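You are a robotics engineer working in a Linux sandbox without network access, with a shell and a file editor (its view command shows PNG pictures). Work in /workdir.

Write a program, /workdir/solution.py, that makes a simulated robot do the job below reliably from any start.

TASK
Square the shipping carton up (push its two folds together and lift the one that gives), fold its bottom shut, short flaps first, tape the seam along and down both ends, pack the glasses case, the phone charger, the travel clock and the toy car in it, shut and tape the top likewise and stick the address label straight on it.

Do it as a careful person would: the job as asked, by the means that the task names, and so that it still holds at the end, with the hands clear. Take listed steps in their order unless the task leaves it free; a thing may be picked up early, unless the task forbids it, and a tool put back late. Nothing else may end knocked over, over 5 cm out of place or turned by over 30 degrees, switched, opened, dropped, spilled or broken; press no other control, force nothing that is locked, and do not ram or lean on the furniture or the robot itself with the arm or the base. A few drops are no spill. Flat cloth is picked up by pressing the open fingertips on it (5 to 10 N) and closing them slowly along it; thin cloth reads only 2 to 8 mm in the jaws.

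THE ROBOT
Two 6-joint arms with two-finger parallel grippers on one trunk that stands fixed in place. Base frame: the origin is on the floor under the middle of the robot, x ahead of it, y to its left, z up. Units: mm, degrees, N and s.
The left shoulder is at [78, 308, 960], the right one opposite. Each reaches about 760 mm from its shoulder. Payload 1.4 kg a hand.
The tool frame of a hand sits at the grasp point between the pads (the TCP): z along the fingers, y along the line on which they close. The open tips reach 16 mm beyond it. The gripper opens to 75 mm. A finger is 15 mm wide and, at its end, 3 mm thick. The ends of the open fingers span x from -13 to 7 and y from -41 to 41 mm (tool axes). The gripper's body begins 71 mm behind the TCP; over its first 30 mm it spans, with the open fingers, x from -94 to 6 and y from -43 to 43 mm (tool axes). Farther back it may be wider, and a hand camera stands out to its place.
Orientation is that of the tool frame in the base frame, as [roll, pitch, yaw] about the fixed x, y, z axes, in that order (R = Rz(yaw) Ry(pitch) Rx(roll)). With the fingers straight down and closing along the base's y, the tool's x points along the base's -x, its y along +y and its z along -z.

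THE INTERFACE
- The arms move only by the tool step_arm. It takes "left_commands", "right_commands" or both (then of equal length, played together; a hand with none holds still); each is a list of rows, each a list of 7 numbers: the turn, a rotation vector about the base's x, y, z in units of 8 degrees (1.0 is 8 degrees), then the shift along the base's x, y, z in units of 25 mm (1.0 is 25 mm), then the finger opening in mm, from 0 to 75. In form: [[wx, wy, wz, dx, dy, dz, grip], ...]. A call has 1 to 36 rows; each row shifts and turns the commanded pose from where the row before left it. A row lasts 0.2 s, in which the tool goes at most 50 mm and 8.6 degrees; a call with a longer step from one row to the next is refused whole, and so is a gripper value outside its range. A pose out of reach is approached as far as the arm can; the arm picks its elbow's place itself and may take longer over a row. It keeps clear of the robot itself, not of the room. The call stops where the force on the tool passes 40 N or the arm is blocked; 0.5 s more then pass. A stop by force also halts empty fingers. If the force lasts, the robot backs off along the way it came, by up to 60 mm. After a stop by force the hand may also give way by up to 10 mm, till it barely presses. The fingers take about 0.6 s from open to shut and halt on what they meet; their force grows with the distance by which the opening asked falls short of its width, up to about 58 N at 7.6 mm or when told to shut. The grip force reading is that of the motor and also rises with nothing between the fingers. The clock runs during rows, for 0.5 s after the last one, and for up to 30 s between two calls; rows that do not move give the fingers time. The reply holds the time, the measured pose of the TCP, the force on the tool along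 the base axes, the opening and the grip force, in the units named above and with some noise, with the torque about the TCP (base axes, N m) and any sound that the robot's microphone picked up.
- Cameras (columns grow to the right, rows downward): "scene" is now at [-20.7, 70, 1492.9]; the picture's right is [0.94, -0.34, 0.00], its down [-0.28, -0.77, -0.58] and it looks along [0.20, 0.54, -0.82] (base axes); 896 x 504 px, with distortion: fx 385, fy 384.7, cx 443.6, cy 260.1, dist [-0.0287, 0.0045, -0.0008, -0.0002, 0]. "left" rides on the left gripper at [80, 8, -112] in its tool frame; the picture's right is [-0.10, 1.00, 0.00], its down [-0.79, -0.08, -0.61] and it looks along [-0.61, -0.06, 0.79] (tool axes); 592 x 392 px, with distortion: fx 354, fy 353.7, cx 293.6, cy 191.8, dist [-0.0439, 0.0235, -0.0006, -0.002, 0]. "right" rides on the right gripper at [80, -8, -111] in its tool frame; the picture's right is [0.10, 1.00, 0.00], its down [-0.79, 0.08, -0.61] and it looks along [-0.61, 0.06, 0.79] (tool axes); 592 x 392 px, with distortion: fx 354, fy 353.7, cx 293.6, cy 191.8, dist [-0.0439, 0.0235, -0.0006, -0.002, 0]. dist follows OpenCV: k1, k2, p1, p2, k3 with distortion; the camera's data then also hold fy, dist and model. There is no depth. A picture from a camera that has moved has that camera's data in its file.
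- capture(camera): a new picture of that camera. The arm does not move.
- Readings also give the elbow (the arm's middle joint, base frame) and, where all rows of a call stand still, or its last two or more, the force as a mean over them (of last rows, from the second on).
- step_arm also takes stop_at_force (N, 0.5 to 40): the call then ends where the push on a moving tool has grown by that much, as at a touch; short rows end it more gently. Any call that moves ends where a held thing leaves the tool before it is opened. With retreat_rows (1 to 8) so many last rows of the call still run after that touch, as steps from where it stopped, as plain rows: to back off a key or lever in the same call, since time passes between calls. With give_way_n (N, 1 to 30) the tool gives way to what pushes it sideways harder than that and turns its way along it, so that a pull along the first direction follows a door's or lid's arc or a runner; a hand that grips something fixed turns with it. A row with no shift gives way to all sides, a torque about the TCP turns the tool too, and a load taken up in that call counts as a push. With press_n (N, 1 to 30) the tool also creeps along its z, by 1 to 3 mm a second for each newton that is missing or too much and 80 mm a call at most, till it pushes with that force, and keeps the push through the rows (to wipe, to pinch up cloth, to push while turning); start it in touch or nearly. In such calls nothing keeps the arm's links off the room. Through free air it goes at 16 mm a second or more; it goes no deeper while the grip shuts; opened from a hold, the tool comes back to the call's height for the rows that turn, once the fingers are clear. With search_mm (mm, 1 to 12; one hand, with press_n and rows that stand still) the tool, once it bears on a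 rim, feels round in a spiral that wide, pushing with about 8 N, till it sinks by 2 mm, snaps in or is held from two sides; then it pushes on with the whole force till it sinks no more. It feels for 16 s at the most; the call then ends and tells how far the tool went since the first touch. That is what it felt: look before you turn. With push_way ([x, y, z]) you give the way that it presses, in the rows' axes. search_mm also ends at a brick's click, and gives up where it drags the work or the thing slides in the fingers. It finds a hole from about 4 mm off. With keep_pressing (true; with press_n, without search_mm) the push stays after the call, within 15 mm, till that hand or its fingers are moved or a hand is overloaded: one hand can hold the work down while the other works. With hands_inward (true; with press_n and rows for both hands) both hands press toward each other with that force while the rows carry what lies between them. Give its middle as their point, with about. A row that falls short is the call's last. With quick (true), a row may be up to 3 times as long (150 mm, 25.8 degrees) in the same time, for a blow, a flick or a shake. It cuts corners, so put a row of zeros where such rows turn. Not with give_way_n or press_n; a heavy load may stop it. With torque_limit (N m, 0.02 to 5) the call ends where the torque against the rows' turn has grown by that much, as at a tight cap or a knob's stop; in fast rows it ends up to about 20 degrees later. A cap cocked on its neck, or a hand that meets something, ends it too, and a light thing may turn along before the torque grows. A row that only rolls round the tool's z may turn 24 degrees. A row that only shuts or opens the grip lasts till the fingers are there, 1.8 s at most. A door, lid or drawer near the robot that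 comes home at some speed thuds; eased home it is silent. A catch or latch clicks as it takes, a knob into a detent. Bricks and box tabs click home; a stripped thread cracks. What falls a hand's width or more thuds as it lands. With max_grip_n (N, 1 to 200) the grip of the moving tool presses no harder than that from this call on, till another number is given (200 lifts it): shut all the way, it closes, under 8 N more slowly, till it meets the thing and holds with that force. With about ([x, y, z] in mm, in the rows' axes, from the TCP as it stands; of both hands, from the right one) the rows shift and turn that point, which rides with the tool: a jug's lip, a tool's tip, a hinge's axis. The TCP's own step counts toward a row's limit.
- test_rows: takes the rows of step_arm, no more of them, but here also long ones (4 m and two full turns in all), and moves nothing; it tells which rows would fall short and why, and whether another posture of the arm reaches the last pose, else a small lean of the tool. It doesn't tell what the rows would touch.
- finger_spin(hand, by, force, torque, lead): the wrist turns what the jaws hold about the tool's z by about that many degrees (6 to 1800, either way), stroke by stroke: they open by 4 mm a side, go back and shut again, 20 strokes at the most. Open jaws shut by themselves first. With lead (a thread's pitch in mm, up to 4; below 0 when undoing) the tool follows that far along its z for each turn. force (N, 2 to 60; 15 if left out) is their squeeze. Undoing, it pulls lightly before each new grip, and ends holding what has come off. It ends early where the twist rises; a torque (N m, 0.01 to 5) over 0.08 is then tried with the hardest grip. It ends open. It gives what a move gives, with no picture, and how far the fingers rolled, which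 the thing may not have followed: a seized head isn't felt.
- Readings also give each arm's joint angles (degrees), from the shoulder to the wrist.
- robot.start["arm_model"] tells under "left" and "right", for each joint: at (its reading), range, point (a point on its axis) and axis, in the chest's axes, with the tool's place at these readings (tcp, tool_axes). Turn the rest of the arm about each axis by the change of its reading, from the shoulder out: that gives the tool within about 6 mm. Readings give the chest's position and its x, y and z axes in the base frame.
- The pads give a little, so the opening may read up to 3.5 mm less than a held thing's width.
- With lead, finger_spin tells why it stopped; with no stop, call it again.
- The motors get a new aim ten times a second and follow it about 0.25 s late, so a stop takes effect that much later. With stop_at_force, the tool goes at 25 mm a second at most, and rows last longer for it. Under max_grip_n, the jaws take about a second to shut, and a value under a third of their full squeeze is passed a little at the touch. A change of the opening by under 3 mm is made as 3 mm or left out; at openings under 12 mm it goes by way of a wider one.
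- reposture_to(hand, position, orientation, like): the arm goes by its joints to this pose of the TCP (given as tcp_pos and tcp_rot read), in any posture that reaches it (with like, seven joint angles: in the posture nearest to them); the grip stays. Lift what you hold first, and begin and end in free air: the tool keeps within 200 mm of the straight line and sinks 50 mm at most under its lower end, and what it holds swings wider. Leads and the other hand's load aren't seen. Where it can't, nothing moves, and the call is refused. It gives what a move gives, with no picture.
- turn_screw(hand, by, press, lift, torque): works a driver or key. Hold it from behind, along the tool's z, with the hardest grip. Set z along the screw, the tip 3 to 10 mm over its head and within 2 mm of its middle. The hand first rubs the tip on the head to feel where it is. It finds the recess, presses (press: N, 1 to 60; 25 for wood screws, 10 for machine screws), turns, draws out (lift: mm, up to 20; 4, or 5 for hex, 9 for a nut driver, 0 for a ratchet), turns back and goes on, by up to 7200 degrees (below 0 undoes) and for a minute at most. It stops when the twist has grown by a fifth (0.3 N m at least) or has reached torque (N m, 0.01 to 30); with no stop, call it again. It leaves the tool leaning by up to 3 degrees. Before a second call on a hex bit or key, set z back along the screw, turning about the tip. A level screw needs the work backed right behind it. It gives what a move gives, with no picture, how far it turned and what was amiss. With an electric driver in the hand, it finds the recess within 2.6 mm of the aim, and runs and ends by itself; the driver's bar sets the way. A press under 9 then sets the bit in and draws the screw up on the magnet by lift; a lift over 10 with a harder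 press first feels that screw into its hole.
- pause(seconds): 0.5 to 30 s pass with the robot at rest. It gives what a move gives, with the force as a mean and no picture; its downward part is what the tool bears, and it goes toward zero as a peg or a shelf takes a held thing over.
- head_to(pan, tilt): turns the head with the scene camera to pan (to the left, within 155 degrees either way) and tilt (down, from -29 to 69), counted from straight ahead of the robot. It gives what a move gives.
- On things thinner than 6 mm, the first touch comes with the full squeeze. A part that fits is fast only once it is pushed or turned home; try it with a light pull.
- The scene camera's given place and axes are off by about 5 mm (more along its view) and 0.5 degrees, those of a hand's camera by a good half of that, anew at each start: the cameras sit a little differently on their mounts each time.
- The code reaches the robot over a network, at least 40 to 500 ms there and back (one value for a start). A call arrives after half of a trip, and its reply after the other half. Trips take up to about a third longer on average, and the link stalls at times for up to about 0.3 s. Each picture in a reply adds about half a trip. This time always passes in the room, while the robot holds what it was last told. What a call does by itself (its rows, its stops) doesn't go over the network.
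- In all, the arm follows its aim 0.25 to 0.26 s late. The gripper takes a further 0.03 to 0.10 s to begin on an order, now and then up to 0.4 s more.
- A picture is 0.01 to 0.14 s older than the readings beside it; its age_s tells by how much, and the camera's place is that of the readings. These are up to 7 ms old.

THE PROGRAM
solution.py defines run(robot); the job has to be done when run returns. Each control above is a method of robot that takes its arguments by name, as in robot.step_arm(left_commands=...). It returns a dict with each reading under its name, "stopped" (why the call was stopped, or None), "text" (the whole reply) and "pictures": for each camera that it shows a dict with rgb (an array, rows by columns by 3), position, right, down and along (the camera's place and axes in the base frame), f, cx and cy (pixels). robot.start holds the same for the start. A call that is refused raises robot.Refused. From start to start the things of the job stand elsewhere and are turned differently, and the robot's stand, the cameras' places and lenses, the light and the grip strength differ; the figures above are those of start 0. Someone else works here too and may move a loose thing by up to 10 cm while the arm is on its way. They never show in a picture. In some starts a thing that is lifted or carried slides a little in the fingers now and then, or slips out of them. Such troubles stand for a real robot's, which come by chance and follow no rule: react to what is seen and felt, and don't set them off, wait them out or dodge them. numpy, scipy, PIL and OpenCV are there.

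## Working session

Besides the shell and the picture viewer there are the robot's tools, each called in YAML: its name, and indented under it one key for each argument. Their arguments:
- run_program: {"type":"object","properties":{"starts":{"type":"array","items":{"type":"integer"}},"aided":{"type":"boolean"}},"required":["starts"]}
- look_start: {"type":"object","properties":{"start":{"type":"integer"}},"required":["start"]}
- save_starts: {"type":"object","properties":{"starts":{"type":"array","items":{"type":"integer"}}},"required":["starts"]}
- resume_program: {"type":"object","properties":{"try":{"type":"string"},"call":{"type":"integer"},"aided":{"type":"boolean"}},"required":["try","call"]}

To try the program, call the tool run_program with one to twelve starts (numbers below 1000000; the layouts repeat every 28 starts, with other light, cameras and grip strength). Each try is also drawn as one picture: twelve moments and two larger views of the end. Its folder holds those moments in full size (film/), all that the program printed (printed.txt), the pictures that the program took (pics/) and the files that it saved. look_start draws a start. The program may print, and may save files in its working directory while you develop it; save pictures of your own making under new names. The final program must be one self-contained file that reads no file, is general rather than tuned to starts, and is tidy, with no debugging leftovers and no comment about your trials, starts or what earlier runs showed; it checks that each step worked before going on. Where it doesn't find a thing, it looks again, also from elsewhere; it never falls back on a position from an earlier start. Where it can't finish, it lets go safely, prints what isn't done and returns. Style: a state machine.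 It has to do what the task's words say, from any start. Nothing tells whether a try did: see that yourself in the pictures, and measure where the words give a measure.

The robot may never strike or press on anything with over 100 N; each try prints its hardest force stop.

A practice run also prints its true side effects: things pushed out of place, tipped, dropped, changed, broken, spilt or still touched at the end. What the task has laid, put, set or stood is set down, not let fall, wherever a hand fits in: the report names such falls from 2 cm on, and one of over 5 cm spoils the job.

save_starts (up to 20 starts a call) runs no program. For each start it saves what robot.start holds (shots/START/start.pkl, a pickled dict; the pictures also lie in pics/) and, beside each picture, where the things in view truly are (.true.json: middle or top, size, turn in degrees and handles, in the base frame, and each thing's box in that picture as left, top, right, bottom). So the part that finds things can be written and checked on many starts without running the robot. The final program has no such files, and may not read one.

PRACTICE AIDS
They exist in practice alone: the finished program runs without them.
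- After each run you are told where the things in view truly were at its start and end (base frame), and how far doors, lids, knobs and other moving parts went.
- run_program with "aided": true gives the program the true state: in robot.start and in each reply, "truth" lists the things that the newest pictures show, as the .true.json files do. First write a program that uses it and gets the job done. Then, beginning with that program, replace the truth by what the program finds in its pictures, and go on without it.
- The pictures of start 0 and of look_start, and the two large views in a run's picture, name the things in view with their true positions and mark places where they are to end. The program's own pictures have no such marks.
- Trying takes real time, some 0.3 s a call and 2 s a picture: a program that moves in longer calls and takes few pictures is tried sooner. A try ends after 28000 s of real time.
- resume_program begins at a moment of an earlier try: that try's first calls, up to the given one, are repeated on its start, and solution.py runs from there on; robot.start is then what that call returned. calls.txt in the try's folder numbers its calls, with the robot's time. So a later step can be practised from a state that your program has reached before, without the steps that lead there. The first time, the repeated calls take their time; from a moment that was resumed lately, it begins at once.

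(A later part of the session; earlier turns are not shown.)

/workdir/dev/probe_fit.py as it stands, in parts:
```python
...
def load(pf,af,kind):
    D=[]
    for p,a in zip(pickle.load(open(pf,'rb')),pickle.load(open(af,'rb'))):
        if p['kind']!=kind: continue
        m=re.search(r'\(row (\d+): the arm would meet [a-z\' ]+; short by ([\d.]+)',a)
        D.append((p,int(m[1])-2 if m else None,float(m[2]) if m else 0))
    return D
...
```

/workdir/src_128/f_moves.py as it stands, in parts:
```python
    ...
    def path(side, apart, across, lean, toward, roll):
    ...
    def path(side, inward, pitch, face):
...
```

```bash
cd /workdir && sed -n 1,256p src/g_job.py
```

```text
# ---------------------------------------------------------------- the job

PATIENCE = 6                                     # setbacks in a row, after which the job is given up


class Job:
    """The state machine. Each state looks, acts, checks what came of it and returns the next state."""

    def __init__(self, robot):
        self.robot = robot
        self.body = Body(robot)
        self.eyes = Eyes(robot, self.body)
        self.things = {}                         # what is on the table, by name
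        self.intended = None                     # the carton as the step under way is to leave it
        self.gun_home = None                     # where the tape gun belongs
        self.fallen = set()                      # what has slipped from a hand and lies where it fell
        self.strips = self.bad_strips = 0        # of tape; a seam takes two
        self.wall_offset = 0.0                   # how far off its aim the roller tends to meet the end wall
        self.packed = []
        self.label_hold = None                   # the label as it lay, and the hand's stance on it
        self.gun_back = self.labelled = self.smoothed = False
        self.setbacks = self.in_a_row = 0

    def run(self):
        state = self.next_state()
        while state and self.in_a_row < PATIENCE and self.setbacks < 5 * PATIENCE:
            state = self.go_through(state)
        if state:
            self.give_up()

    def go_through(self, state):
        self.body.start_afresh()
        try:
            state()
        except (Setback, ValueError, self.robot.Refused) as setback:
            print(f'{state.__name__}: {setback}')
            self.in_a_row, self.setbacks = self.in_a_row + 1, self.setbacks + 1
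            return self.recover
        if state != self.recover:
            self.in_a_row = 0
        return self.next_state()

    @property
    def least_room(self):
        """What the hands make do with; less when a step has failed before."""
        return max(0, SCANT - 3 * self.in_a_row)

    @property
    def restless(self):
        """Whether a step has failed so often that it is better tried at another spot."""
        return self.in_a_row in (2, 4)

    def next_state(self):
        """The first step that is not done yet."""
        if not self.things:
            return self.look_round
        carton = self.things['carton']
        due = ((self.calibrate, not self.eyes.calibrated),
               (self.lay_gun_flat, self.things['gun'].toppled),
               (self.square_up, carton.lying and carton.corner < 45),
               (self.tip_over, carton.lying or (self.strips == 2 and not any(carton.lower))),
               (self.pack, self.strips == 2 and len(self.packed) < len(GOODS)),
               (self.fold_short_flaps, min(carton.upper[::2]) < 50),
               (self.fold_long_flaps, min(carton.upper[1::2]) < 33),
               (self.tape, self.strips < 4),
               (self.tidy_gun, not self.gun_back),
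               (self.take_label, not self.label_hold),
               (self.stick_label, not self.labelled),
               (self.smooth_label, not self.smoothed))
        return next((state for state, is_due in due if is_due), None)

    def not_done(self):
        carton = self.things.get('carton')
        steps = (('squaring the carton up', not carton or carton.corner < 45),
                 ('shutting and taping its bottom', self.strips < 2),
                 *((f'packing the {name}', name not in self.packed) for name in GOODS),
                 ('shutting and taping its top', self.strips < 4),
                 ('putting the tape gun back', self.strips and not self.gun_back),
                 ('sticking the label on', not self.smoothed))
        return [step for step, is_open in steps if is_open]

    def obstacles(self, *spared):
        return sum((thing.bulk for name, thing in self.things.items() if name not in spared), TRUNK)

    def room(self, ways, *spared):
        return least(plan(self.body, self.obstacles('carton', *spared), ways))

    def plan(self, ways, *spared):
        chosen = plan(self.body, self.obstacles('carton', *spared), ways)
        if least(chosen) < self.least_room:
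            raise Setback('the hands have no room')
        return chosen

    def gaps_round(self, carton, places):
        """At each place (x, y, yaw), how far the carton keeps from other things and its middle part from the edge."""
        table, obstacles = self.things['table'], self.obstacles('carton') + self.gun_home.bulk
        outline = np.unique((replace(carton, centre=NONE, yaw=0).blocks.balls(45) / 5).round() * 5, axis=0)
        for place in places:
            balls = carried(outline, on_table(place), rot(Z, place[2]))
            yield min(obstacles.gaps(balls).min(), behind_front(table, 0.55 * on_table(place) + 0.45 * balls[:, :3]))

    def best_spot(self, carton, steps, *spared):
        """Where the carton leaves the hands most room for the first of some steps.

        If possible, that holds when it stands a little askew, and for the other steps too.
        """
        obstacles, rng, rated = self.obstacles('carton', *spared), np.random.default_rng(self.setbacks), []
        wishes = [(steps[0], 4), (steps[0], -4), *((ways_at, 0) for ways_at in steps[1:])]

        def merit(ways_at, place, enough):
            return rough_merit(self.body, obstacles, ways_at(carton.at(place)), enough)

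        def cost(place):
            way = norm((place - carton.place) / (60, 60, 25))
            return way + 3 * bool(way) + 20 * self.restless * max(0, 1 - way)

        def rate(places, count):
            free = itertools.islice(((gap, place) for gap, place in zip(self.gaps_round(carton, places), places)
                                     if gap > SCANT or (place == carton.place).all()), count)
            hopes = [(merit(steps[0], place, np.clip(gap + 6, ENOUGH, 20)) - cost(place), place) for gap, place in free]
            for value, place in sorted(hopes, key=lambda hope: -hope[0]):
                for ways_at, turn in wishes:
                    hopeless = len(rated) > 2 and value < rated[0][0]
                    value -= 0.3 * (28 if hopeless else min(28, 16 - merit(ways_at, place + Z * turn, 16)))
                rated.append((value, place))
                rated.sort(key=lambda spot: -spot[0])

        rate([carton.place, *rng.uniform((340, -200, -140), (620, 280, 10), (5000, 3))], 90)
        for good_enough in (9, 7, 6, 0):
            for spread in (40, 25, 15, 8):
                centres = rng.choice([place for _, place in rated[:spread // 8]], 200)
                rate(rng.normal(centres, (spread, spread, 2 + spread / 3)), 14)
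            if self.room(steps[0](carton.at(rated[0][1])), *spared) > good_enough:
                break
        return carton.at(rated[0][1])

    def approach(self, **aims):
        for hand, aim in aims.items():
            self.body.arms[hand].grip = aim.grip
        self.body.travel(self.obstacles(), **aims)
        self.body.settle(*aims, tolerance=2)

    def make_sure_of(self, name, camera='scene'):
        if has_moved(self.eyes.view(camera), self.things[name]):
            raise Setback(f'the {name} has been moved')

    def put_back(self, hand):
        """Set what a hand holds down where it belongs."""
        arm = self.body.arms[hand]
        above, grasp = arm.load.way_back
        self.approach(**{hand: above.by(grip=0)})
        self.body.go(step=6, **{hand: grasp.by(grip=0)})
        self.things[arm.load.thing.name] = arm.load.thing
        self.fallen.discard(arm.load.thing.name)
        arm.let_go()
        self.body.go(step=10, **{hand: [grasp.by(grip=0)] * 3 + [grasp, above]})

    def begin(self, ways):
        """Plan a step and bring the hands to its beginning; tell the rest of their paths."""
        paths = {hand: choice.aims for hand, choice in self.plan(ways).items()}
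        self.approach(**{hand: path[0] for hand, path in paths.items()})
        return {hand: path[1:] for hand, path in paths.items()}

    def perform(self, ways, intended, lead=None):
        """Do something to the carton, and see what has become of it."""
        paths = self.begin(ways)
        self.make_sure_of('carton')
        self.intended = intended
        (lead or self.body.lead)(**paths)
        return self.find_carton()

    def overview(self, camera, thing):
        """A view of a thing from afar, with the arms out of the way; a hand looks from elsewhere after each setback."""
        goals = self.parked()
        if camera in HANDS:
            lookouts = self.viewpoints(camera, thing.middle, (400, 500), 45)
            goals[camera] = self.body.arms[camera].posture(lookouts[self.setbacks % len(lookouts)])
        self.body.travel(self.obstacles(thing.name) + thing.bulk, **goals)
        return self.eyes.view(camera)

    def find_carton(self):
        """Look at the carton: where it is meant to be and where it was, ever more widely, at last from a hand."""
        guesses = [guess for guess in (self.intended, self.things['carton']) if guess]
        for camera in ('scene', 'left'):
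            view, fits = self.overview(camera, guesses[0]), []
            for radius, turn, enough in ((36, 12, 0.7), (110, 42, 0.55), (200, 90, 0.5)):
                fits += [match_carton(view, guess, radius, turn) for guess in guesses]
                carton, share = max(fits, key=lambda fit: evidence(view, cardboard(view), fit[0].blocks))
                if share > enough:
                    self.things['carton'], self.intended = replace(carton, corner=90) if carton.stiff else carton, None
                    return self.things['carton']
        raise Setback('the carton is not to be seen')

    def parked(self, *hands):
        """Out of the scene camera's way; till the room is known, each arm only rises where it stands."""
        return {hand: arm.posture(PARKED if self.things else vec(arm.q[0], *RAISED[1:]))
                for hand, arm in self.body.arms.items() if hand in (hands or HANDS)}

    def look_closely(self, name, hand):
        """Look at a thing from just above it; if it is not there, look round it, and then from farther off."""
        enough = 0.57 if name == 'gun' and not self.things[name].toppled else 0.45
        for _ in range(4):
            thing = self.things[name]
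            self.begin(peering(hand, thing.middle, self.things['carton'], along=thing.yaw if name == 'gun' else None))
            view = self.eyes.view(hand)
            score, self.things[name] = search(view, thing, [thing.centre], 21, thing.yaw + np.arange(-30, 31, 6), 3)
            if score > enough - 0.03 * self.in_a_row and not has_moved(view, self.things[name]):
                return view
            score, self.things[name] = search(view, thing, [thing.centre], 110, range(0, 360, 10), 5)
            if score > enough - 0.12 and self.things[name].way_to(thing) < 20:
                return view
            if score < enough + 0.05:
                self.park()
                self.things[name] = search(self.eyes.view(), thing, [thing.centre], 130, range(0, 360, 8), 4)[1]
        raise Setback(f'the {name} is not to be seen')

    def shift_carton(self, goal):
        """Take the carton to a goal, or to a place from which that is easier; tell by how much it stayed behind."""
        carton, rng = self.things['carton'], np.random.default_rng(self.setbacks)

        def is_free(begin, end):
            gaps = list(self.gaps_round(carton, np.linspace(begin, end, 9)))
            return min(gaps) >= min(gaps[0] - 2, SCANT)

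        def way_left(place):
            return norm((goal.place - place) * (1, 1, 3)) + 300 * (not is_free(place, goal.place))

        shares = rng.uniform(0, 1, (150, 1))
        places = goal.place + shares * (carton.place - goal.place + rng.normal(0, (60, 60, 10), (150, 3)))
        places = [place for place in (goal.place, *places)
                  if abs(place[2] - carton.yaw) <= 100 and is_free(carton.place, place)]
        for means, place in itertools.product((means_of_moving, towing), sorted(places, key=way_left)[::3]):
            stop = (carton if means is towing else goal).at(place)
            ways = means(carton, stop)
            if ways and self.room(ways) >= self.least_room:
                return stop.place - self.perform(ways, stop).place
        raise Setback('the hands cannot shift the carton')

    def make_room(self, steps, *spared):
        """Shift the carton, if need be, to where the hands have room for the next steps; tell where it is then."""
        def room(spot):
            return self.room(steps[0](spot), *spared)

        carton = self.things['carton']
        if room(carton) < ENOUGH or self.restless:
            goal, behind = self.best_spot(carton, steps, *spared), NONE
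            wanted = np.clip(room(goal) - 3, SCANT, ENOUGH - 1)
            for shifts in range(5):
                if (room(carton) >= wanted and shifts >= self.restless) or carton.way_to(goal) < 3:
                    break
                behind = self.shift_carton(goal.at(goal.place + np.clip(behind, (-5, -5, -2), (5, 5, 2))))
                carton = self.things['carton']
        return carton

    def park(self, *hands):
        self.body.travel(self.obstacles(), **self.parked(*hands))
```

```bash
cd /workdir && sed -n 384,398p src/g_job.py; sed -n 512,565p src/g_job.py; sed -n 620,661p src/g_job.py; grep -n "^def \|^class " src/f_moves.py src/e_things.py src/d_sight.py
```

```text
        raise Setback('the tape gun is out of reach')

    def slide(self, name, goals, force=200):
        """Slide the gun or a good to the first of some goals that a hand can take it to, and look at it there."""
        beside = self.things.keys() & {'carton', 'tray', *GOODS} - {name}
        ways_to = partial(sliding, self.things[name], near=sum((self.things[other].bulk for other in beside), Blocks()))
        goal = next((goal for goal in goals if self.room(ways_to(goal), name, *beside) >= self.least_room), goals[0])
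        (hand, choice), = self.plan(ways_to(goal), name, *beside).items()
        self.approach(**{hand: choice.aims[0]})
        self.make_sure_of(name, hand if name in GOODS else 'scene')
        self.body.go(step=6, turn=3, max_grip_n=force, **{hand: choice.aims[1:]})
        self.things[name] = goal
        return self.look_closely(name, hand if name in GOODS else 'left')

    def slide_gun(self, goal):
        self.gun_back = True

    def free_good(self, name):
        """Look at a good closely; if it lies too near the trunk to be taken squarely, slide it out first."""
        view, good = self.look_closely(name, 'right'), self.things[name]
        gap = TRUNK.gaps(good.moved(Z * 40).bulk.balls(10)).min()
        return self.slide(name, [good.moved(X * (42 - gap))], GENTLE) if gap < AMPLE + 3 * self.in_a_row else view

    def pack(self):
        body = self.body
        waiting = [name for name in GOODS if name not in self.packed]
        name = waiting[0]

        def ways_at(spot, k=0):
            others = sum((self.things[other].bulk for other in waiting[k + 1:]), self.things['tray'].bulk)
            return packing(spot, self.things[waiting[k]], others, self.packed + waiting[:k])

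        def check_hold():
            if abs(body.right.width - GOODS[name].width) > 9:
                raise Setback(f'the {name} is not in the hand')

        view = self.free_good(name)
        if name == 'charger':
            either_way = (self.things[name].moved(NONE, turn) for turn in (0, 180))
            self.things[name] = max(either_way, key=partial(prong_lines, view))
        carton = self.make_room([partial(ways_at, k=k) for k in range(len(waiting))], 'tray', *waiting)
        hover, pick, place, within, above = self.plan(ways_at(carton), 'tray', *waiting)['right'].aims
        self.approach(right=hover)
        self.make_sure_of(name, 'right')
        body.reach(right=[pick.by(pick.R[:, 2] * -30), pick], step=12)
        body.set_grip(GENTLE, right=0)
        check_hold()
        good = self.things.pop(name)
        body.right.take_up(Load(0.7, place.at, pick.holding(good.bulk), good, (hover, pick)))
        body.go(right=[pick.by(Z * 30, grip=0), hover.by(grip=0)], step=10)
        check_hold()
        self.approach(right=above.by(grip=0))
        self.make_sure_of('carton')
        body.go(right=within.by(grip=0), step=10)
        for shift, lack in ((0, 11), (8, 11), (-8, 11), (0, 36 if good.toppled or self.in_a_row else 16)):
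            down = place.by(carton.R[:, 0] * shift, grip=0)
            body.reach(right=down.by(Z * 42), step=10, tolerance=3)
            body.go(right=down.by(push=Z * -1.5), step=6, rest=2)
            check_hold()
            if body.right.lack() < lack:
                break
        else:
            raise Setback('the hand does not get down into the carton')
        body.right.let_go()
        self.packed.append(name)
        body.set_grip(right=body.right.width + 11)
        body.go(right=[within.by(grip=None), above.by(grip=None)], step=14)
        self.find_carton()

            raise Setback('the label does not lie straight on the carton')
        self.smoothed = True

    def note_fall(self, arm):
        """What has slipped from a hand lies about under it."""
        carton, (_, grasp) = self.things['carton'], arm.load.way_back
        thing = arm.load.thing.moved((arm.here().tcp - grasp.tcp) * (1, 1, 0))
        if thing.name in GOODS and (abs((thing.centre - carton.centre) @ carton.R) < (LENGTH / 2, WIDTH / 2, 1)).all():
            print(f'The {thing.name} has slipped into the carton.')
            self.packed.append(thing.name)
        else:
            self.things[thing.name] = thing
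            self.fallen.add(thing.name)
        arm.let_go()

    def recover(self):
        """Get the hands free and clear, and see how things stand."""
        for hand, arm in self.body.arms.items():
            if arm.load.thing:
                self.body.move(rest=3, **{hand: arm.here()})
            if arm.load.thing and arm.width < 8:
                self.note_fall(arm)
            if not len(arm.load.balls):
                self.body.move(**{hand: arm.here().by(grip=min(75, arm.width + 25))})
        self.body.back_off(self.obstacles())
        for hand, arm in self.body.arms.items():
            if arm.load.thing:
                self.park(OTHER[hand])
                self.put_back(hand)
        if self.things:
            self.find_carton()
        if 'gun' in self.fallen:
            self.find_fallen_gun()

    def give_up(self):
        with suppress(Setback, self.robot.Refused):
            self.recover()
        for hand, arm in self.body.arms.items():
            if len(arm.load.balls):
                self.body.set_down(hand)
        self.body.back_off(self.obstacles())
        print('Not done:', ', '.join(self.not_done()))
src/f_moves.py:22:def dragging(carton, goal, crosswise):
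src/f_moves.py:39:def pin(carton, depth, aside, lean=28.0, twist=0.0):
src/f_moves.py:46:def lean_back(aside, lean):
src/f_moves.py:51:def on_fold(carton, corner, force, lean, aside, last_lean, last_aside, twist):
src/f_moves.py:63:def squaring(carton, table, obstacles):
src/f_moves.py:85:def carrying(carton, goal, left, from_above):
src/f_moves.py:113:def means_of_moving(carton, goal):
src/f_moves.py:128:def towing(carton, goal):
src/f_moves.py:134:def tipping(carton):
src/f_moves.py:138:def truing(carton):
src/f_moves.py:142:def pinching(carton, goal, **sides):
src/f_moves.py:161:def with_flaps(carton, **angles):
src/f_moves.py:168:def fingertip(flap, into, across, face, near, point, push=NONE, grip=75, finger=INNER):
src/f_moves.py:176:def folding_short(carton):
src/f_moves.py:194:def folding_long(carton):
src/f_moves.py:251:def on_seam(carton, along, up):
src/f_moves.py:255:def fetching(gun, carton):
src/f_moves.py:264:def laying_flat(gun, carton):
src/f_moves.py:274:def sliding(thing, goal, near):
src/f_moves.py:296:def seam_offset(view, hold, carton):
src/f_moves.py:312:def taping(carton, offset=NONE):
src/f_moves.py:340:def peering(hand, point, carton, slant=NONE, along=None):
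src/f_moves.py:355:class Stowage:
src/f_moves.py:368:def stowed(carton, name):
src/f_moves.py:372:def packing(carton, good, others, packed):
src/f_moves.py:402:def feeder_under(label):
src/f_moves.py:406:def on_label(label, slant, face, pitch=0.0, slope=0.0):
src/f_moves.py:416:def label_on(carton, ends, aside):
src/f_moves.py:422:def dab(label, x, y, lean, toward, roll):
src/f_moves.py:427:def labelling(carton, label, stance=None):
src/f_moves.py:453:def smoothing(label):
src/e_things.py:42:class Thing:
src/e_things.py:94:class Flap:
src/e_things.py:118:class Carton(Thing):
src/e_things.py:197:def on_table(point):
src/e_things.py:201:def behind_front(table, points):
src/e_things.py:206:def inside_edges(table, point):
src/e_things.py:211:def refine(view, thing, cue, reaches=(5, 3, 2), covers=Blocks()):
src/e_things.py:222:def search(view, thing, seeds, radius, yaws, stride=5.0):
src/e_things.py:230:def has_moved(view, thing):
src/e_things.py:238:def match_carton(view, guess, radius, turn):
src/e_things.py:275:def find_gun(view, cues):
src/e_things.py:281:def survey(view):
src/e_things.py:305:def slot_light(view, carton):
src/e_things.py:312:def tape_shows(view, points, across):
src/e_things.py:320:def handle_end(view):
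src/e_things.py:330:def prong_lines(view, charger):
src/d_sight.py:3:class View:
src/d_sight.py:51:def sample(image, pixels):
src/d_sight.py:59:def contrast(inside, outside):
src/d_sight.py:65:class Outline:
src/d_sight.py:90:def find_edges(cue, pixels, normals, reach):
src/d_sight.py:102:def fit_edges(model, cues, spread, reaches, spacing=6.0, covers=Blocks()):
src/d_sight.py:130:def scan(view, cue, thing, radius, yaws, stride=5.0, in_sight=0.75):
src/d_sight.py:154:def evidence(view, cue, blocks):
src/d_sight.py:167:def blobs(view, cue, height, size, count=4):
src/d_sight.py:178:class Eyes:
src/d_sight.py:241:def brownness(view):
src/d_sight.py:245:def red_tint(view):
src/d_sight.py:250:def redness(view):
src/d_sight.py:254:def leather(view):
src/d_sight.py:260:def tealness(view):
src/d_sight.py:264:def whiteness(view):
src/d_sight.py:268:def darkness(view):
src/d_sight.py:272:def colour(view):
src/d_sight.py:276:def cardboard(view):
```

```bash
cd /workdir && sed -n 335,430p runs/129_start164/calls.txt | cut -c1-150
```

```text
335 854.0 s step_arm
336 855.0 s reposture_to
337 859.1 s step_arm
338 860.0 s step_arm
339 860.9 s step_arm
340 861.8 s step_arm
341 862.0 s capture
342 863.6 s step_arm
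343 865.7 s step_arm
344 871.4 s step_arm
345 875.7 s step_arm
346 878.9 s step_arm
347 879.0 s capture
348 884.0 s step_arm
349 888.4 s step_arm
350 889.3 s step_arm
351 890.2 s step_arm
352 890.3 s capture
353 891.9 s step_arm
354 894.0 s step_arm
355 901.9 s step_arm
356 904.4 s step_arm
357 908.5 s step_arm
358 908.7 s capture
359 910.5 s reposture_to
360 914.6 s step_arm
361 914.7 s capture
362 916.7 s step_arm
363 919.6 s step_arm
364 927.7 s step_arm
365 931.1 s step_arm
366 932.1 s reposture_to
367 935.6 s step_arm
368 935.8 s capture
369 937.0 s reposture_to
370 941.1 s step_arm
371 942.0 s step_arm
372 942.2 s capture
373 961.8 s reposture_to
374 965.0 s step_arm
375 968.9 s step_arm
376 969.9 s step_arm
377 970.8 s step_arm
378 971.7 s step_arm
379 972.5 s step_arm
380 972.7 s capture
381 974.9 s step_arm
382 978.2 s step_arm
383 987.3 s step_arm
384 988.2 s step_arm
385 991.9 s step_arm
386 992.0 s capture
387 996.6 s step_arm
388 997.5 s step_arm
389 998.4 s step_arm
390 998.6 s capture
391 1001.0 s step_arm
392 1001.9 s step_arm
393 1002.7 s step_arm
394 1003.6 s step_arm
395 1004.5 s step_arm
396 1006.8 s step_arm
397 1009.2 s step_arm
398 1014.9 s step_arm
399 1015.8 s step_arm
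400 1016.7 s step_arm
401 1017.7 s step_arm
402 1018.6 s step_arm
403 1018.8 s capture
404 1021.4 s step_arm
405 1023.6 s step_arm
406 1024.4 s step_arm
407 1026.9 s step_arm
408 1028.2 s step_arm
409 1031.7 s step_arm
410 1036.4 s step_arm
411 1036.6 s capture
412 1038.0 s reposture_to
413 1041.8 s step_arm
414 1042.7 s step_arm
415 1042.9 s capture
416 1046.2 s step_arm
417 1047.1 s step_arm
418 1047.3 s capture
419 1049.7 s step_arm
420 1050.5 s step_arm
421 1051.4 s step_arm
422 1054.1 s step_arm
423 1056.6 s step_arm
424 1060.2 s step_arm
425 1061.1 s step_arm
426 1061.9 s step_arm
427 1062.8 s step_arm
428 1063.7 s step_arm
429 1063.9 s capture
430 1066.6 s step_arm
```

```bash
cd /workdir && ls runs/129_start164/pics | grep png | sed -n 45,66p | tr '\n' ' '; cat > /tmp/v.py <<'E'
import sys,cv2,numpy as np
d=sys.argv[1]; fs=sys.argv[2:]
ims=[]
for f in fs:
    im=cv2.imread(f'/workdir/runs/{d}/pics/{f}.png'); im=cv2.resize(im,(592,392)) if 'scene' not in f else cv2.resize(im[40:432,150:742],(592,392))
    cv2.putText(im,f,(5,20),0,0.6,(0,0,255),2); ims.append(im)
while len(ims)%3: ims.append(ims[0]*0)
cv2.imwrite('/tmp/m.png',np.vstack([np.hstack(ims[i:i+3]) for i in range(0,len(ims),3)]))
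E
python3 /tmp/v.py 129_start164 407_right 425_right 450_right 453_right 477_right 498_right 514_right 517_right 533_right 2>&1 | tail -1; sed -n 355,401p src/f_moves.py; sed -n 1,92p src/e_things.py
```

```text
239_left.png 242_scene.png 247_left.png 249_scene.png 255_left.png 257_scene.png 263_left.png 285_scene.png 286_scene.png 295_scene.png 302_scene.png 308_scene.png 314_scene.png 321_scene.png 327_scene.png 329_left.png 334_scene.png 337_left.png 339_scene.png 344_left.png 364_scene.png 365_scene.png class Stowage:
    """How a good is packed."""
    place: tuple                                 # in the carton
    turn: float                                  # against the carton
    width: float                                 # in the jaws
    leeway: float                                # how far off its middle they may hold it
    slope: float                                 # how steeply it may come down without toppling


GOODS = {'charger': Stowage((-45, 31), 90, 30, 9, 36), 'car': Stowage((64, 33), 90, 32, 5, 20),
         'case': Stowage((22, -29), 0, 54, 48, 12), 'clock': Stowage((1, 35), 90, 56, 0, 16)}


def stowed(carton, name):
    return Thing(name, carton.point(*GOODS[name].place, 2 * BOARD - 4), carton.yaw + GOODS[name].turn)


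def packing(carton, good, others, packed):
    """The right hand takes a good from among others and stands it in the carton.

    It leans to fit between the flaps, so the good may come down on one edge first.
    """
    stowage, goal = GOODS[good.name], stowed(carton, good.name)
    inside = sum((stowed(carton, name).bulk for name in packed), carton.blocks)
    along, across = heading(-stowage.turn), heading(90 - stowage.turn)
    outline = good.shape.balls(10)[:, :3]
    half_length, height = (outline @ along).max(), max(29, outline[:, 2].max() - 14)

    def path(face, ends, lean, tilt, pitch, pick_tilt, off, higher, stretch):
        R = axes(leaning(along, lean - pitch), along * face)
        at = times(np.swapaxes(R, -1, -2), -along * off - Z * (height + higher))
        pick = Aim(good.centre + Z * 4, rot(Z, good.yaw + ends) @ R, at)
        pick = Aim(pick.tcp, rot(Z, good.yaw + ends) @ rot(along, pick_tilt) @ R, grip=min(stowage.width + 18, 70),
                   near=others + carton.blocks)
        R = goal.R @ rot(across, -pitch) @ R
        rise = abs(sin(tilt)) * stowage.width / 2 + abs(sin(pitch)) * half_length
        place = Aim(goal.centre + Z * rise, rot(carton.R[:, 0], tilt) @ R, at, grip=stowage.width + 8, near=inside)
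        return [pick.by(Z * 55 - pick.R[..., 2] * 30), pick, place, place.by(Z * 110),
                place.by(Z * 184 - carton.R[:, 1] * max(0, y), R=rot(sideways, stretch) @ R)]

    (x, y), span, sideways = stowage.place, vec(-1, 0, 1), cross(carton.centre - Chain('right').foot, Z)
    ranges = (x / 2.2 + span * (16 + stowage.leeway / 4), y / 3 + span * 6, span * stowage.slope, span * 25,
              vec(-1, x / 70, 1) * stowage.leeway, span * 2, (0, 15, 35))
    return [{'right': Ways(partial(path, face, ends), *ranges, fuss=20)}
            for face in (1, -1) for ends in (0, 180)[:1 + (good.name != 'charger')]]


# ---------------------------------------------------------------- the things

LENGTH, WIDTH, BOARD, FLAP, SLOT = 220.0, 150.0, 3.7, 76.0, 6.0
LONG_HINGE, SHORT_HINGE = 50.7, 46.8             # from the middle of the walls
LEAFLET_LEAN = 33.0
TAPE_ROLL = Blocks(*(upright((35, 8, 29), (108, 21.5, 50), yaw) for yaw in np.arange(0, 180, 22.5)))

SHAPES = {
    'table': Blocks(upright((0, 0, -1), (1200, 820, 2))),
    'leaflet': Blocks((rot(X, -LEAFLET_LEAN) @ Z * 148.5, rot(X, -LEAFLET_LEAN), (210, 1, 148.5))),
    'tray': Blocks(upright((0, 0, 13), (240, 200, 2))),
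    'feeder': Blocks(upright((0, 10, 37), (120, 100, 74))),
    'label': Blocks(upright((0, 0, 74.5), (76, 114, 1))),
    'gun': Blocks(upright((-90, -17, 29), (125, 20, 30))) + TAPE_ROLL,
    'case': rounded((0, 0, 22), vec(145, 54, 36), 9),
    'charger': Blocks(upright((0, 0, 31), (30, 42, 2))),
    'clock': rounded((0, 0, 32), vec(56, 28, 56), 5),
    'car': Blocks(upright((0, 0, 22), (30, 75, 15)), upright((0, 7, 35), (26, 38, 12))),
}
# How things may come to rest after a fall: the clock on its face or back, the gun on edge, its side plate toward -y.
TOPPLED = {
    'clock': [rounded((0, 0, 18), vec(56, 56, 28), 5)],
    'gun': [(SHAPES['gun'] + Blocks(upright((140, -48, 29), (26, 30, 50)))).placed(Z * 55 - R @ TAPE_ROLL.centre[0], R)
            for R in (rot(Y, -pitch) @ rot(X, -90) for pitch in (21, 34, 173))],
}
# What is in the arms' way, where that is more; nothing is known of the room on either side of the table.
BULK = {
    'table': Blocks(upright((-700, -200, 0), (200, 1600, 2000)), upright((700, -200, 0), (200, 1600, 2000))),
    'tray': Blocks(upright((0, 0, 7), (240, 200, 14))),
    'feeder': Blocks(upright((0, 0, 37), (120, 118, 74))),
    'gun': SHAPES['gun'] + Blocks(upright((115, -30, 29), (82, 70, 58)), upright((35, -5, 29), (130, 90, 58))),
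    'charger': Blocks(upright((0, 0, 18), (30, 42, 28))),
    'car': Blocks(upright((0, 0, 23), (40, 76, 38))),
}
CUES = {'carton': brownness, 'table': colour, 'leaflet': whiteness, 'tray': colour, 'feeder': darkness,
        'label': whiteness, 'gun': brownness, 'case': leather, 'charger': whiteness, 'clock': tealness, 'car': redness}
# The scores from which a match in a view of the whole table is beyond doubt.
CONVINCING = dict.fromkeys(CUES, 0.52) | {'clock': 0.42, 'leaflet': 0.48, 'charger': 0.72, 'label': 0.7}


@dataclass
class Thing:
    """A rigid thing on the table."""
    name: str
    centre: np.ndarray
    yaw: float = 0.0
    toppled: int = field(default=0, kw_only=True)                    # in which way, if at all

    @cached_property
    def R(self):
        return rot(Z, self.yaw)

    @property
    def shape(self):
        return TOPPLED[self.name][self.toppled - 1] if self.toppled else SHAPES[self.name]

    @property
    def stances(self):
        """The ways in which the thing may have come to rest."""
        return [replace(self, toppled=way) for way in range(1 + len(TOPPLED.get(self.name, ())))]

    @property
    def blocks(self):
        return self.shape.placed(self.centre, self.R)

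    @property
    def bulk(self):
        return BULK[self.name].placed(self.centre, self.R) if self.name in BULK and not self.toppled else self.blocks

    @property
    def middle(self):
        outline = self.blocks.balls(10)[:, :3]
        return (outline.min(axis=0) + outline.max(axis=0)) / 2

    @property
    def place(self):
        return vec(*self.centre[:2], self.yaw)

    def at(self, place):
        return replace(self, centre=on_table(place), yaw=place[2])

    def point(self, *local):
        return self.centre + self.R @ local

    def way_to(self, other):
        """How far it is to another place, where a degree counts as two millimetres."""
        return math.hypot(norm(other.centre - self.centre), 2 * wrap(other.yaw - self.yaw))

    def moved(self, shift, turn=0.0):
        return replace(self, centre=self.centre + shift, yaw=self.yaw + turn)
```

View /tmp/m.png

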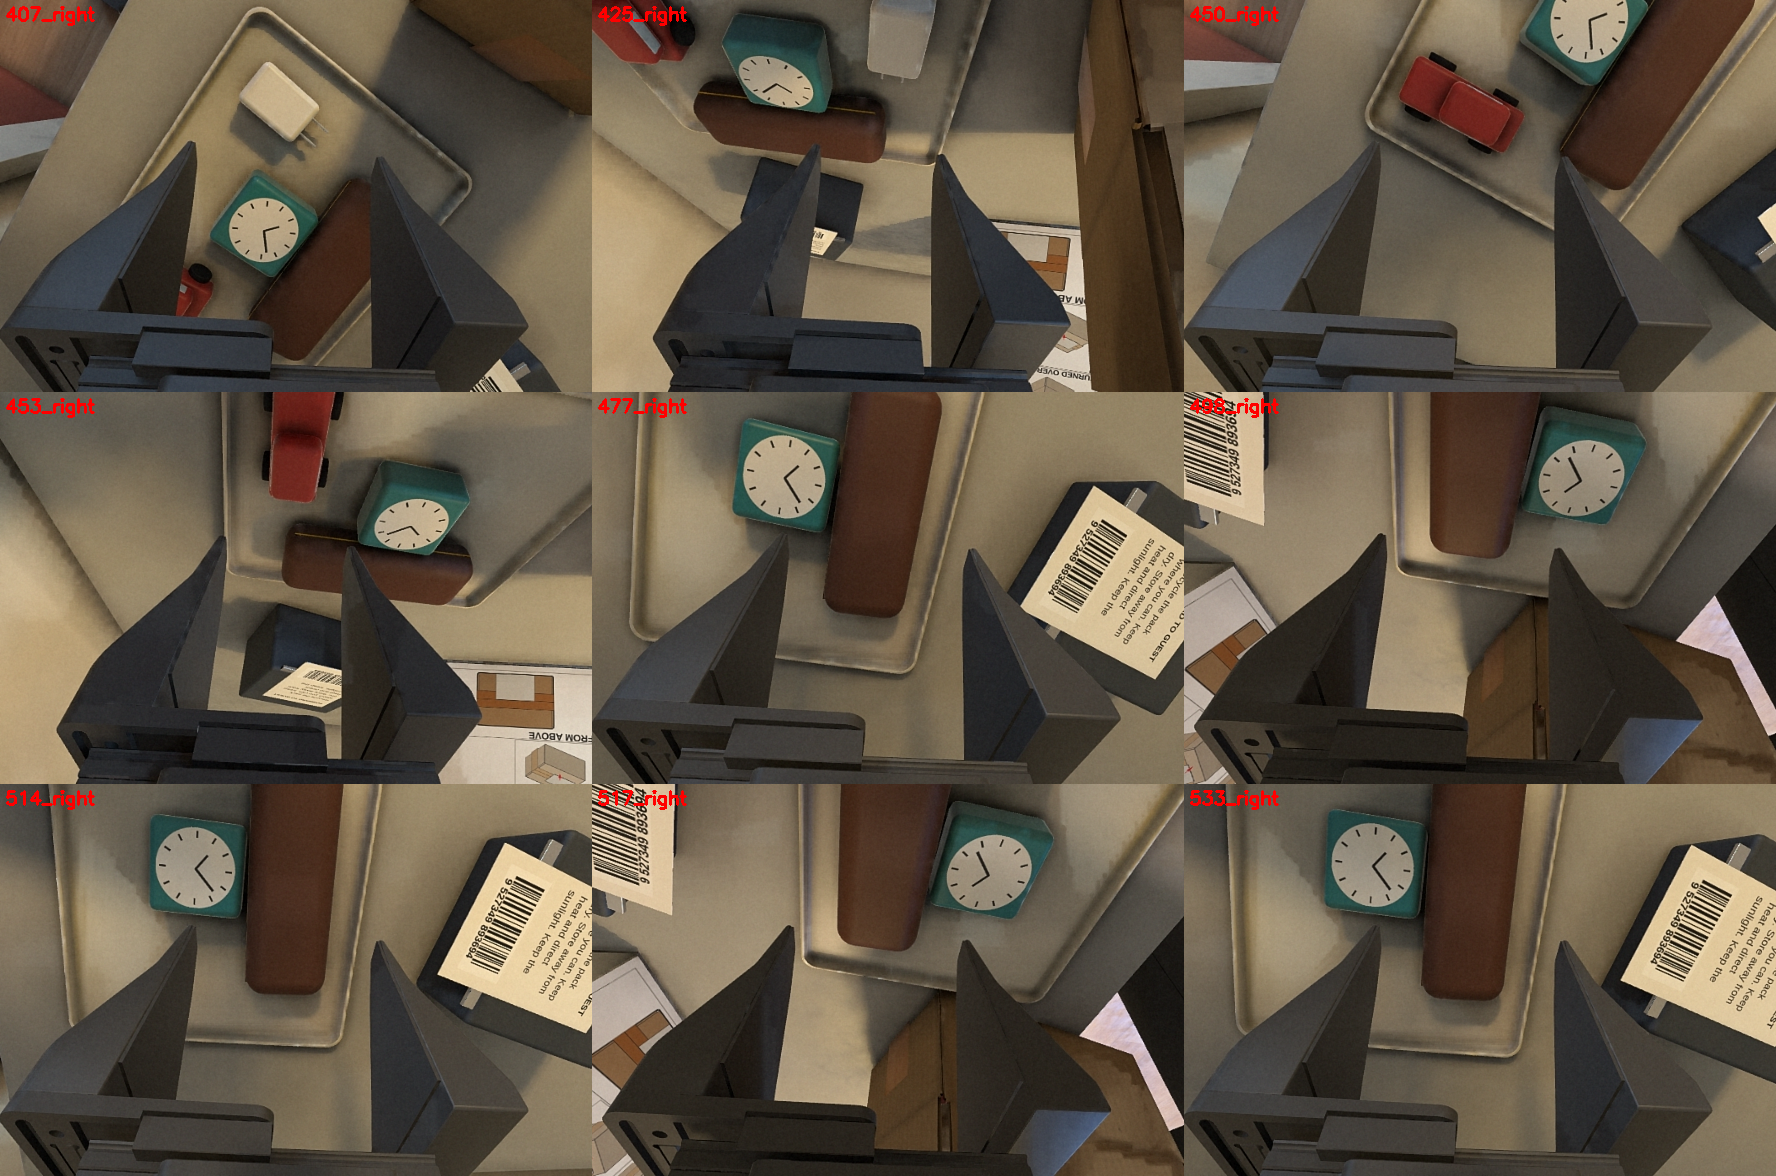

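```bash
cd /workdir && sed -n 1,40p dev/ends.py | cut -c1-200; cat > /tmp/v2.py <<'E'
import sys,cv2,numpy as np,glob,json,os
d='/workdir/runs/129_start164/pics/'
fs=sorted(glob.glob(d+'*scene.png'))
ims=[]
for f in fs:
    n=int(os.path.basename(f)[:3])
    if n>410: break
    j=json.load(open(f[:-4]+'.json'))
    p=np.array([460,-150,770.])-j['position']
    z=p@j['along']; u=j['cx']+j['f']*(p@j['right'])/z; v=j['cy']+j['f']*(p@j['down'])/z
    im=cv2.imread(f); im=cv2.copyMakeBorder(im,300,300,300,300,0)
    u=int(np.clip(u,0,896))+300; v=int(np.clip(v,0,504))+300
    c=cv2.resize(im[v-50:v+50,u-50:u+50],(150,150)); cv2.putText(c,str(n),(3,14),0,0.5,(0,0,255),1); ims.append(c)
while len(ims)%11: ims.append(ims[0]*0)
cv2.imwrite('/tmp/m.png',np.vstack([np.hstack(ims[i:i+11]) for i in range(0,len(ims),11)]))
E
python3 /tmp/v2.py 2>&1 | tail -1; sed -n 208,303p src/e_things.py; sed -n 274,295p src/f_moves.py; sed -n 340,353p src/f_moves.py; cat src/c_plan.py
```

```text
exec(open('/workdir/dev/all.py').read())
import re
def pic(f):
    d=json.load(open(f[:-4]+'.json')); d['rgb']=cv2.imread(f)[...,::-1].copy(); return d
LAB={150:(489,0,-150),151:(505,32,-138),152:(481,16,-124),153:(298,-134,-18),154:(551,101,-126),155:(445,116,-117),156:(447,102,-118),157:(441,-181,17),158:(496,17,-142),159:(470,44,-129),160:(512,8,-
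def proj(d,P):
    Q=(P-d['position'])@np.array([d['right'],d['down'],d['along']]).T
    K=np.array([[d['f'],0,d['cx']],[0,d['fy'],d['cy']],[0,0,1.]])
    return cv2.projectPoints(Q.reshape(-1,3),np.zeros(3),np.zeros(3),K,np.array(d['dist']))[0].reshape(*P.shape[:-1],2)
if __name__=='__main__':
    ims=[];tops=[]
    for s,(x,y,yaw) in LAB.items():
        f=sorted(glob.glob('/workdir/runs/128_start%d/pics/*_scene.png'%s))[-1]; d=pic(f)
        c=proj(d,vec(x,y,800)[None])[0].astype(int); x0=int(np.clip(c[0]-190,0,896-380)); y0=int(np.clip(c[1]-125,0,504-230))
        im=cv2.resize(np.ascontiguousarray(d['rgb'][y0:y0+230,x0:x0+380,::-1]),None,fx=1.25,fy=1.25,interpolation=cv2.INTER_CUBIC)
        cv2.putText(im,str(s),(5,20),0,.7,(0,255,255),2); ims.append(im)
    tile(ims,3)
    return (SHAPES['table'].half[0] - abs((point - table.centre) @ table.R))[:2].min()


def refine(view, thing, cue, reaches=(5, 3, 2), covers=Blocks()):
    """A thing's exact place, from a near guess, and the share of its outline that shows there."""
    def placed(changes):
        return thing.moved(vec(*changes[:2], 0), changes[2])

    spacing = max(3.0, thing.blocks.half.max() / 30)
    changes, shares = fit_edges(lambda changes: [(view, placed(changes).blocks)], [cue], vec(15, 15, 8),
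                                reaches, spacing, covers)
    return placed(changes), shares[0]


def search(view, thing, seeds, radius, yaws, stride=5.0):
    """The best match of a thing near any of the seeds, with its score."""
    cue = CUES[thing.name](view)
    score, found = max((scan(view, cue, replace(stance, centre=on_table(seed)), radius, yaws, stride)
                        for seed in seeds for stance in thing.stances), key=lambda match: match[0])
    return score, refine(view, found, cue, (stride + 1, 3, 2))[0]


def has_moved(view, thing):
    """Whether a thing shows clearly better somewhere else than at its place."""
    cue, turns = (cardboard(view), vec(0)) if thing.name == 'carton' else (CUES[thing.name](view), vec(0, 180))
    here = scan(view, cue, thing, 6, thing.yaw + turns, 6, in_sight=0.3)[0]
    elsewhere = scan(view, cue, thing, 108, thing.yaw + turns, 6)[0]
    return elsewhere - here > np.clip(0.47 - here, 0.13, 0.25)


def match_carton(view, guess, radius, turn):
    """The carton's place and shape near a guess, and the share of its outline that shows there."""
    cue = cardboard(view)
    sprung = [10 < angle < 89.5 for angle in guess.upper]

    def fitted(carton, flaps, reaches):
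        def changed(by):
            shaped = replace(carton, corner=carton.corner + by[3], upper=tuple(carton.upper + by[4:8]))
            return shaped.moved(vec(*by[:2], 0), by[2])

        def model(by):
            bent = changed(by)
            frame, bent = bent.frame, replace(bent, lower=tuple(carton.lower + by[8:]))
            bent.frame = frame
            return [(view, bent.blocks)]

        on_flaps = not carton.lying and not any(carton.lower)
        play = 10 * carton.slack + 1.5 * carton.stiff
        spread = vec(15, 15, 8, play, *flaps * vec(*sprung), *[flaps * on_flaps] * 4) + 0.001
        changes, shares = fit_edges(model, [cue], spread, reaches)
        return changed(changes), shares[0]

    def likelihood(carton):
        return evidence(view, cue, carton.blocks) - abs(np.subtract(carton.upper, guess.upper)).sum() / 8

    corners = [corner for corner in range(18, 125, 14) if abs(corner - guess.corner) < 2.5 * turn]
    yaws = guess.yaw + np.arange(-turn, turn + 1, 6)
    matches = sorted((scan(view, cue, replace(guess, corner=corner), radius, yaws, 9)
                      for corner in (corners if guess.slack else [guess.corner])), key=lambda match: -match[0])
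    carton = max((fitted(match, 0, (8, 5, 3)) for _, match in matches[:3]), key=lambda fit: fit[1])[0]
    for side in (3, 1, 0, 2):
        if sprung[side]:
            angles = range(-6, 90 if side % 2 else 110, 4)
            carton = max((carton.with_flap(side, angle) for angle in angles), key=likelihood)
    return fitted(carton, 3, (4, 3, 2))


def find_gun(view, cues):
    """The best match of the gun wherever some cues stand out in a view, with its score."""
    seeds = np.vstack([blobs(view, cue(view), 790, 110, 3) for cue in cues])
    return search(view, Thing('gun', NONE), seeds, 56, range(0, 360, 8), 8)


def survey(view):
    """All things on the table as one view shows them, each with the score of its match."""
    found = {}

    def find(thing, seeds, radius, yaws, stride):
        found[thing.name] = search(view, thing, seeds, radius, yaws, stride)
        return found[thing.name][1]

    carton = find(Carton('carton', NONE), blobs(view, brownness(view), 750, 300), 48, range(0, 180, 4), 8)
    found['gun'] = find_gun(view, [redness])
    clock = find(Thing('clock', NONE), blobs(view, tealness(view), 780, 50, 3), 15, range(0, 180, 8), 3)
    case = find(Thing('case', NONE), [clock.centre], 160, range(0, 180, 6), 5)
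    find(Thing('car', NONE), [clock.centre], 160, range(0, 180, 8), 4)
    tray = find(Thing('tray', NONE), [(clock.centre + case.centre) / 2], 45, range(0, 180, 2), 3)
    find(Thing('charger', NONE), [tray.centre], 110, range(0, 180, 10), 4)
    print_closed = cv2.morphologyEx(whiteness(view), cv2.MORPH_CLOSE, np.ones((5, 5)))
    label = find(Thing('label', NONE), blobs(view, print_closed, 815, 80, 12), 20, range(0, 180, 5), 4)
    find(Thing('feeder', NONE), [label.centre], 36, [label.yaw, label.yaw - 180], 4)
    leaflet = find(Thing('leaflet', NONE), [carton.centre + X * 200], 320, range(-150, -30, 3), 8)
    find(Thing('table', NONE), [leaflet.centre], 120, leaflet.yaw + np.arange(-15, 15), 6)
    found['carton'] = found['carton'][0], min((carton, carton.moved(NONE, -180)), key=lambda c: slot_light(view, c))
    return found

def sliding(thing, goal, near):
    """A hand takes a good by its sides, or the gun by its handle or else its roller, and slides it to a goal."""
    def ways(hand, hold, turns, grip, leans, leeway=0, room=AMPLE):
        def path(lean, aside, face, off, turn):
            R = rot(Z, turn) @ axes(leaning(X, lean) + Y * sin(aside), X * np.sign(face))
            first, last = (Aim(at.point(*hold) + heading(at.yaw + turn) * off, at.R @ R, grip=grip, near=near)
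                           for at in (thing, goal))
            before, after = (aim.by(Z * 35 - aim.R[..., 2] * 30) for aim in (first, last))
            return [before, first, first.by(grip=0), first.by(grip=0, push=Z * 3), last.by(grip=0, push=Z * 3),
                    last.by(grip=0), last, after]

        return {hand: Ways(path, leans, (-27, 0, 27), FACES, (-leeway, 0, leeway), turns, room=room)}

    good = GOODS.get(thing.name)
    if good:
        return [ways(hand, Z * 29, [good.turn] * 3, good.width + 12, (-12, 15, 42), good.leeway) for hand in HANDS]
    handle = thing.shape.centre[0] + thing.shape.R[0] @ (GUN_HOLD - SHAPES['gun'].centre[0])
    roller = (thing.shape.centre[-1], [180] * 3, 75) if thing.toppled else (GUN_NOSE + Z * 8, (100, 150, 200), 60)
    return [*(ways(hand, handle, (0, 0, 0), 56, (-25, 15, 42)) for hand in HANDS),
            ways('left', *roller, (-40, 15, 70), room=SCANT)]


def peering(hand, point, carton, slant=NONE, along=None):
    """A hand's camera looks at a point, as nearly as may be from above or at a given slant.

    A long thing shows whole only if the picture's rows run along it.
    """
    def path(tilt_x, tilt_y, roll, distance):
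        R = axes(X * sin(tilt_x) + Y * sin(tilt_y) - Z + slant, heading(roll)) @ axes(CLEAR_SIGHT, X).T
        return [Aim(point, R, CAMERA_AT + CLEAR_SIGHT * distance, grip=75, near=carton.blocks)]

    rolls = [(0, 180, 360)] if along is None else [along + side + vec(-35, 0, 35) for side in (-90, 90)]
    return [{hand: Ways(path, (-30, 0, 30), (-30, 0, 30), roll, (200, 230 if along is None else 280, 330))}
            for roll in rolls]


# ---------------------------------------------------------------- planning

AMPLE, ENOUGH, SCANT = 25.0, 12.0, 6.0           # room: more is no better, it is not worth making more, it barely does
# How much nearer than the forearm each ball may come to the work: the fingertips touch it.
LEEWAY = np.r_[np.repeat((99, 99, 22, 17, 15, 14, 14, 14), 2), [12] * (len(HAND_BALLS) + 2), [0] * 7]
GUARDED = [25, 26, 27, 30, 31, 32, 36]           # the balls of wrist, camera and elbow


class Ways:
    """The paths that a hand may take: a function of some numbers, and the lowest, best and highest of each."""

    def __init__(self, path, *ranges, load=None, fuss=16, room=AMPLE, limits=Q_HIGH):
        self.path, self.load, self.fuss, self.limits = path, load, fuss, limits
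        self.room = np.clip(room, -AMPLE, AMPLE)
        self.low, self.best, self.high = np.array(ranges, float).T

    def draw(self, rng, about, spread):
        reach, count = (self.high - self.low) * spread, min(6 ** len(about), 300)
        low, high = np.maximum(self.low, about - reach), np.minimum(self.high, about + reach)
        return np.vstack([about, rng.uniform(low, high, (count, len(about)))])

    def oddness(self, numbers):
        return self.fuss * (((numbers - self.best) / (self.high - self.low + 1e-9)) ** 2).sum(axis=1)


@dataclass
class Choice:
    """One of a hand's ways, and the room that it leaves to joint limits, obstacles and the other arm."""
    ways: Ways
    numbers: np.ndarray
    room: float = -1e3
    merit: float = -1e3
    balls: np.ndarray = None

    @property
    def aims(self):
        return self.ways.path(*self.numbers)


def choose(arm, ways, numbers, obstacles, other):
    """The best of some ways, given the other arm's balls at each aim of its path."""
    aims, load = ways.path(*numbers.T[..., None]), ways.load or arm.load
    q = np.stack([np.broadcast_to(arm.joints(aim), (len(numbers), 6)) for aim in aims], axis=1)
    room = np.minimum((q - Q_LOW) * (3, 3, 0.9, 3, 3, 3), (ways.limits - q) * 3).min(axis=(1, 2), initial=ways.room)
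    if room.max() < -AMPLE:
        return Choice(ways, numbers[room.argmax()], room.max(), room.max())
    kept = np.argsort(-np.minimum(room + AMPLE * (np.arange(len(room)) == 0), 12), kind='stable')[:50]
    wrenches = [np.broadcast_to(aim.wrench + load.wrench(aim.R), (len(numbers), 6)) for aim in aims]
    numbers, q, room = numbers[kept], q[kept], room[kept]
    balls = np.stack([arm.balls(q[:, k], aim.grip, load) for k, aim in enumerate(aims)], axis=1)
    # The robot keeps itself clear of where it is told to be, which under a push is not where it is.
    told = arm.nominal.balls(q + arm.give(q, np.stack(wrenches, axis=1)[kept]), 0)[..., GUARDED, :]
    gaps = [(aim.near + TABLE).gaps(balls[:, k, :len(LEEWAY)]) + LEEWAY for k, aim in enumerate(aims)]
    gaps += [obstacles.gaps(balls) + 5 * (balls[..., 3] < 18), TRUNK.gaps(told)]
    balls = np.concatenate([balls, told], axis=-2)
    if other is not None:
        gaps.append(gaps_between(balls, other) - 8)
    room = np.min([room, *(gap.reshape(len(room), -1).min(axis=1) for gap in gaps)], axis=0)
    merit = room - ways.oddness(numbers)
    best = merit.argmax()
    return Choice(ways, numbers[best], room[best], merit[best], balls[best])


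def plan(body, obstacles, ways, rounds=10):
    """A choice for each hand that has ways; the hands choose in turn, ever nearer to their last choice.

    Of a list of such ways the best is taken.
    """
    if isinstance(ways, list):
        return max((plan(body, obstacles, one) for one in ways), key=partial(least, measure='merit'))
    rng = np.random.default_rng(0)
    chosen = {hand: Choice(ways[hand], ways[hand].best) for hand in ways}
    for spread, hand in itertools.product((1, 0.5, 0.2, 1, 0.5, 0.3, 0.2, 0.15, 0.1, 0.06)[:rounds], ways):
        idle = body.arms[OTHER[hand]]
        other = chosen[idle.hand].balls if idle.hand in ways else idle.balls(idle.q)
        numbers = ways[hand].draw(rng, chosen[hand].numbers, spread)
        chosen[hand] = choose(body.arms[hand], ways[hand], numbers, obstacles, other)
        if chosen[hand].balls is None:
            return {hand: chosen[hand]}
    return chosen


def least(chosen, measure='room'):
    return min(getattr(choice, measure) for choice in chosen.values())


def rough_merit(body, obstacles, ways, enough):
    """A quick estimate of the best plan's merit, up to what is enough."""
    best = -np.inf
    for one in ways if isinstance(ways, list) else [ways]:
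        if best < enough:
            best = max(best, least(plan(body, obstacles, one, 3), 'merit'))
    return min(best, enough)
```

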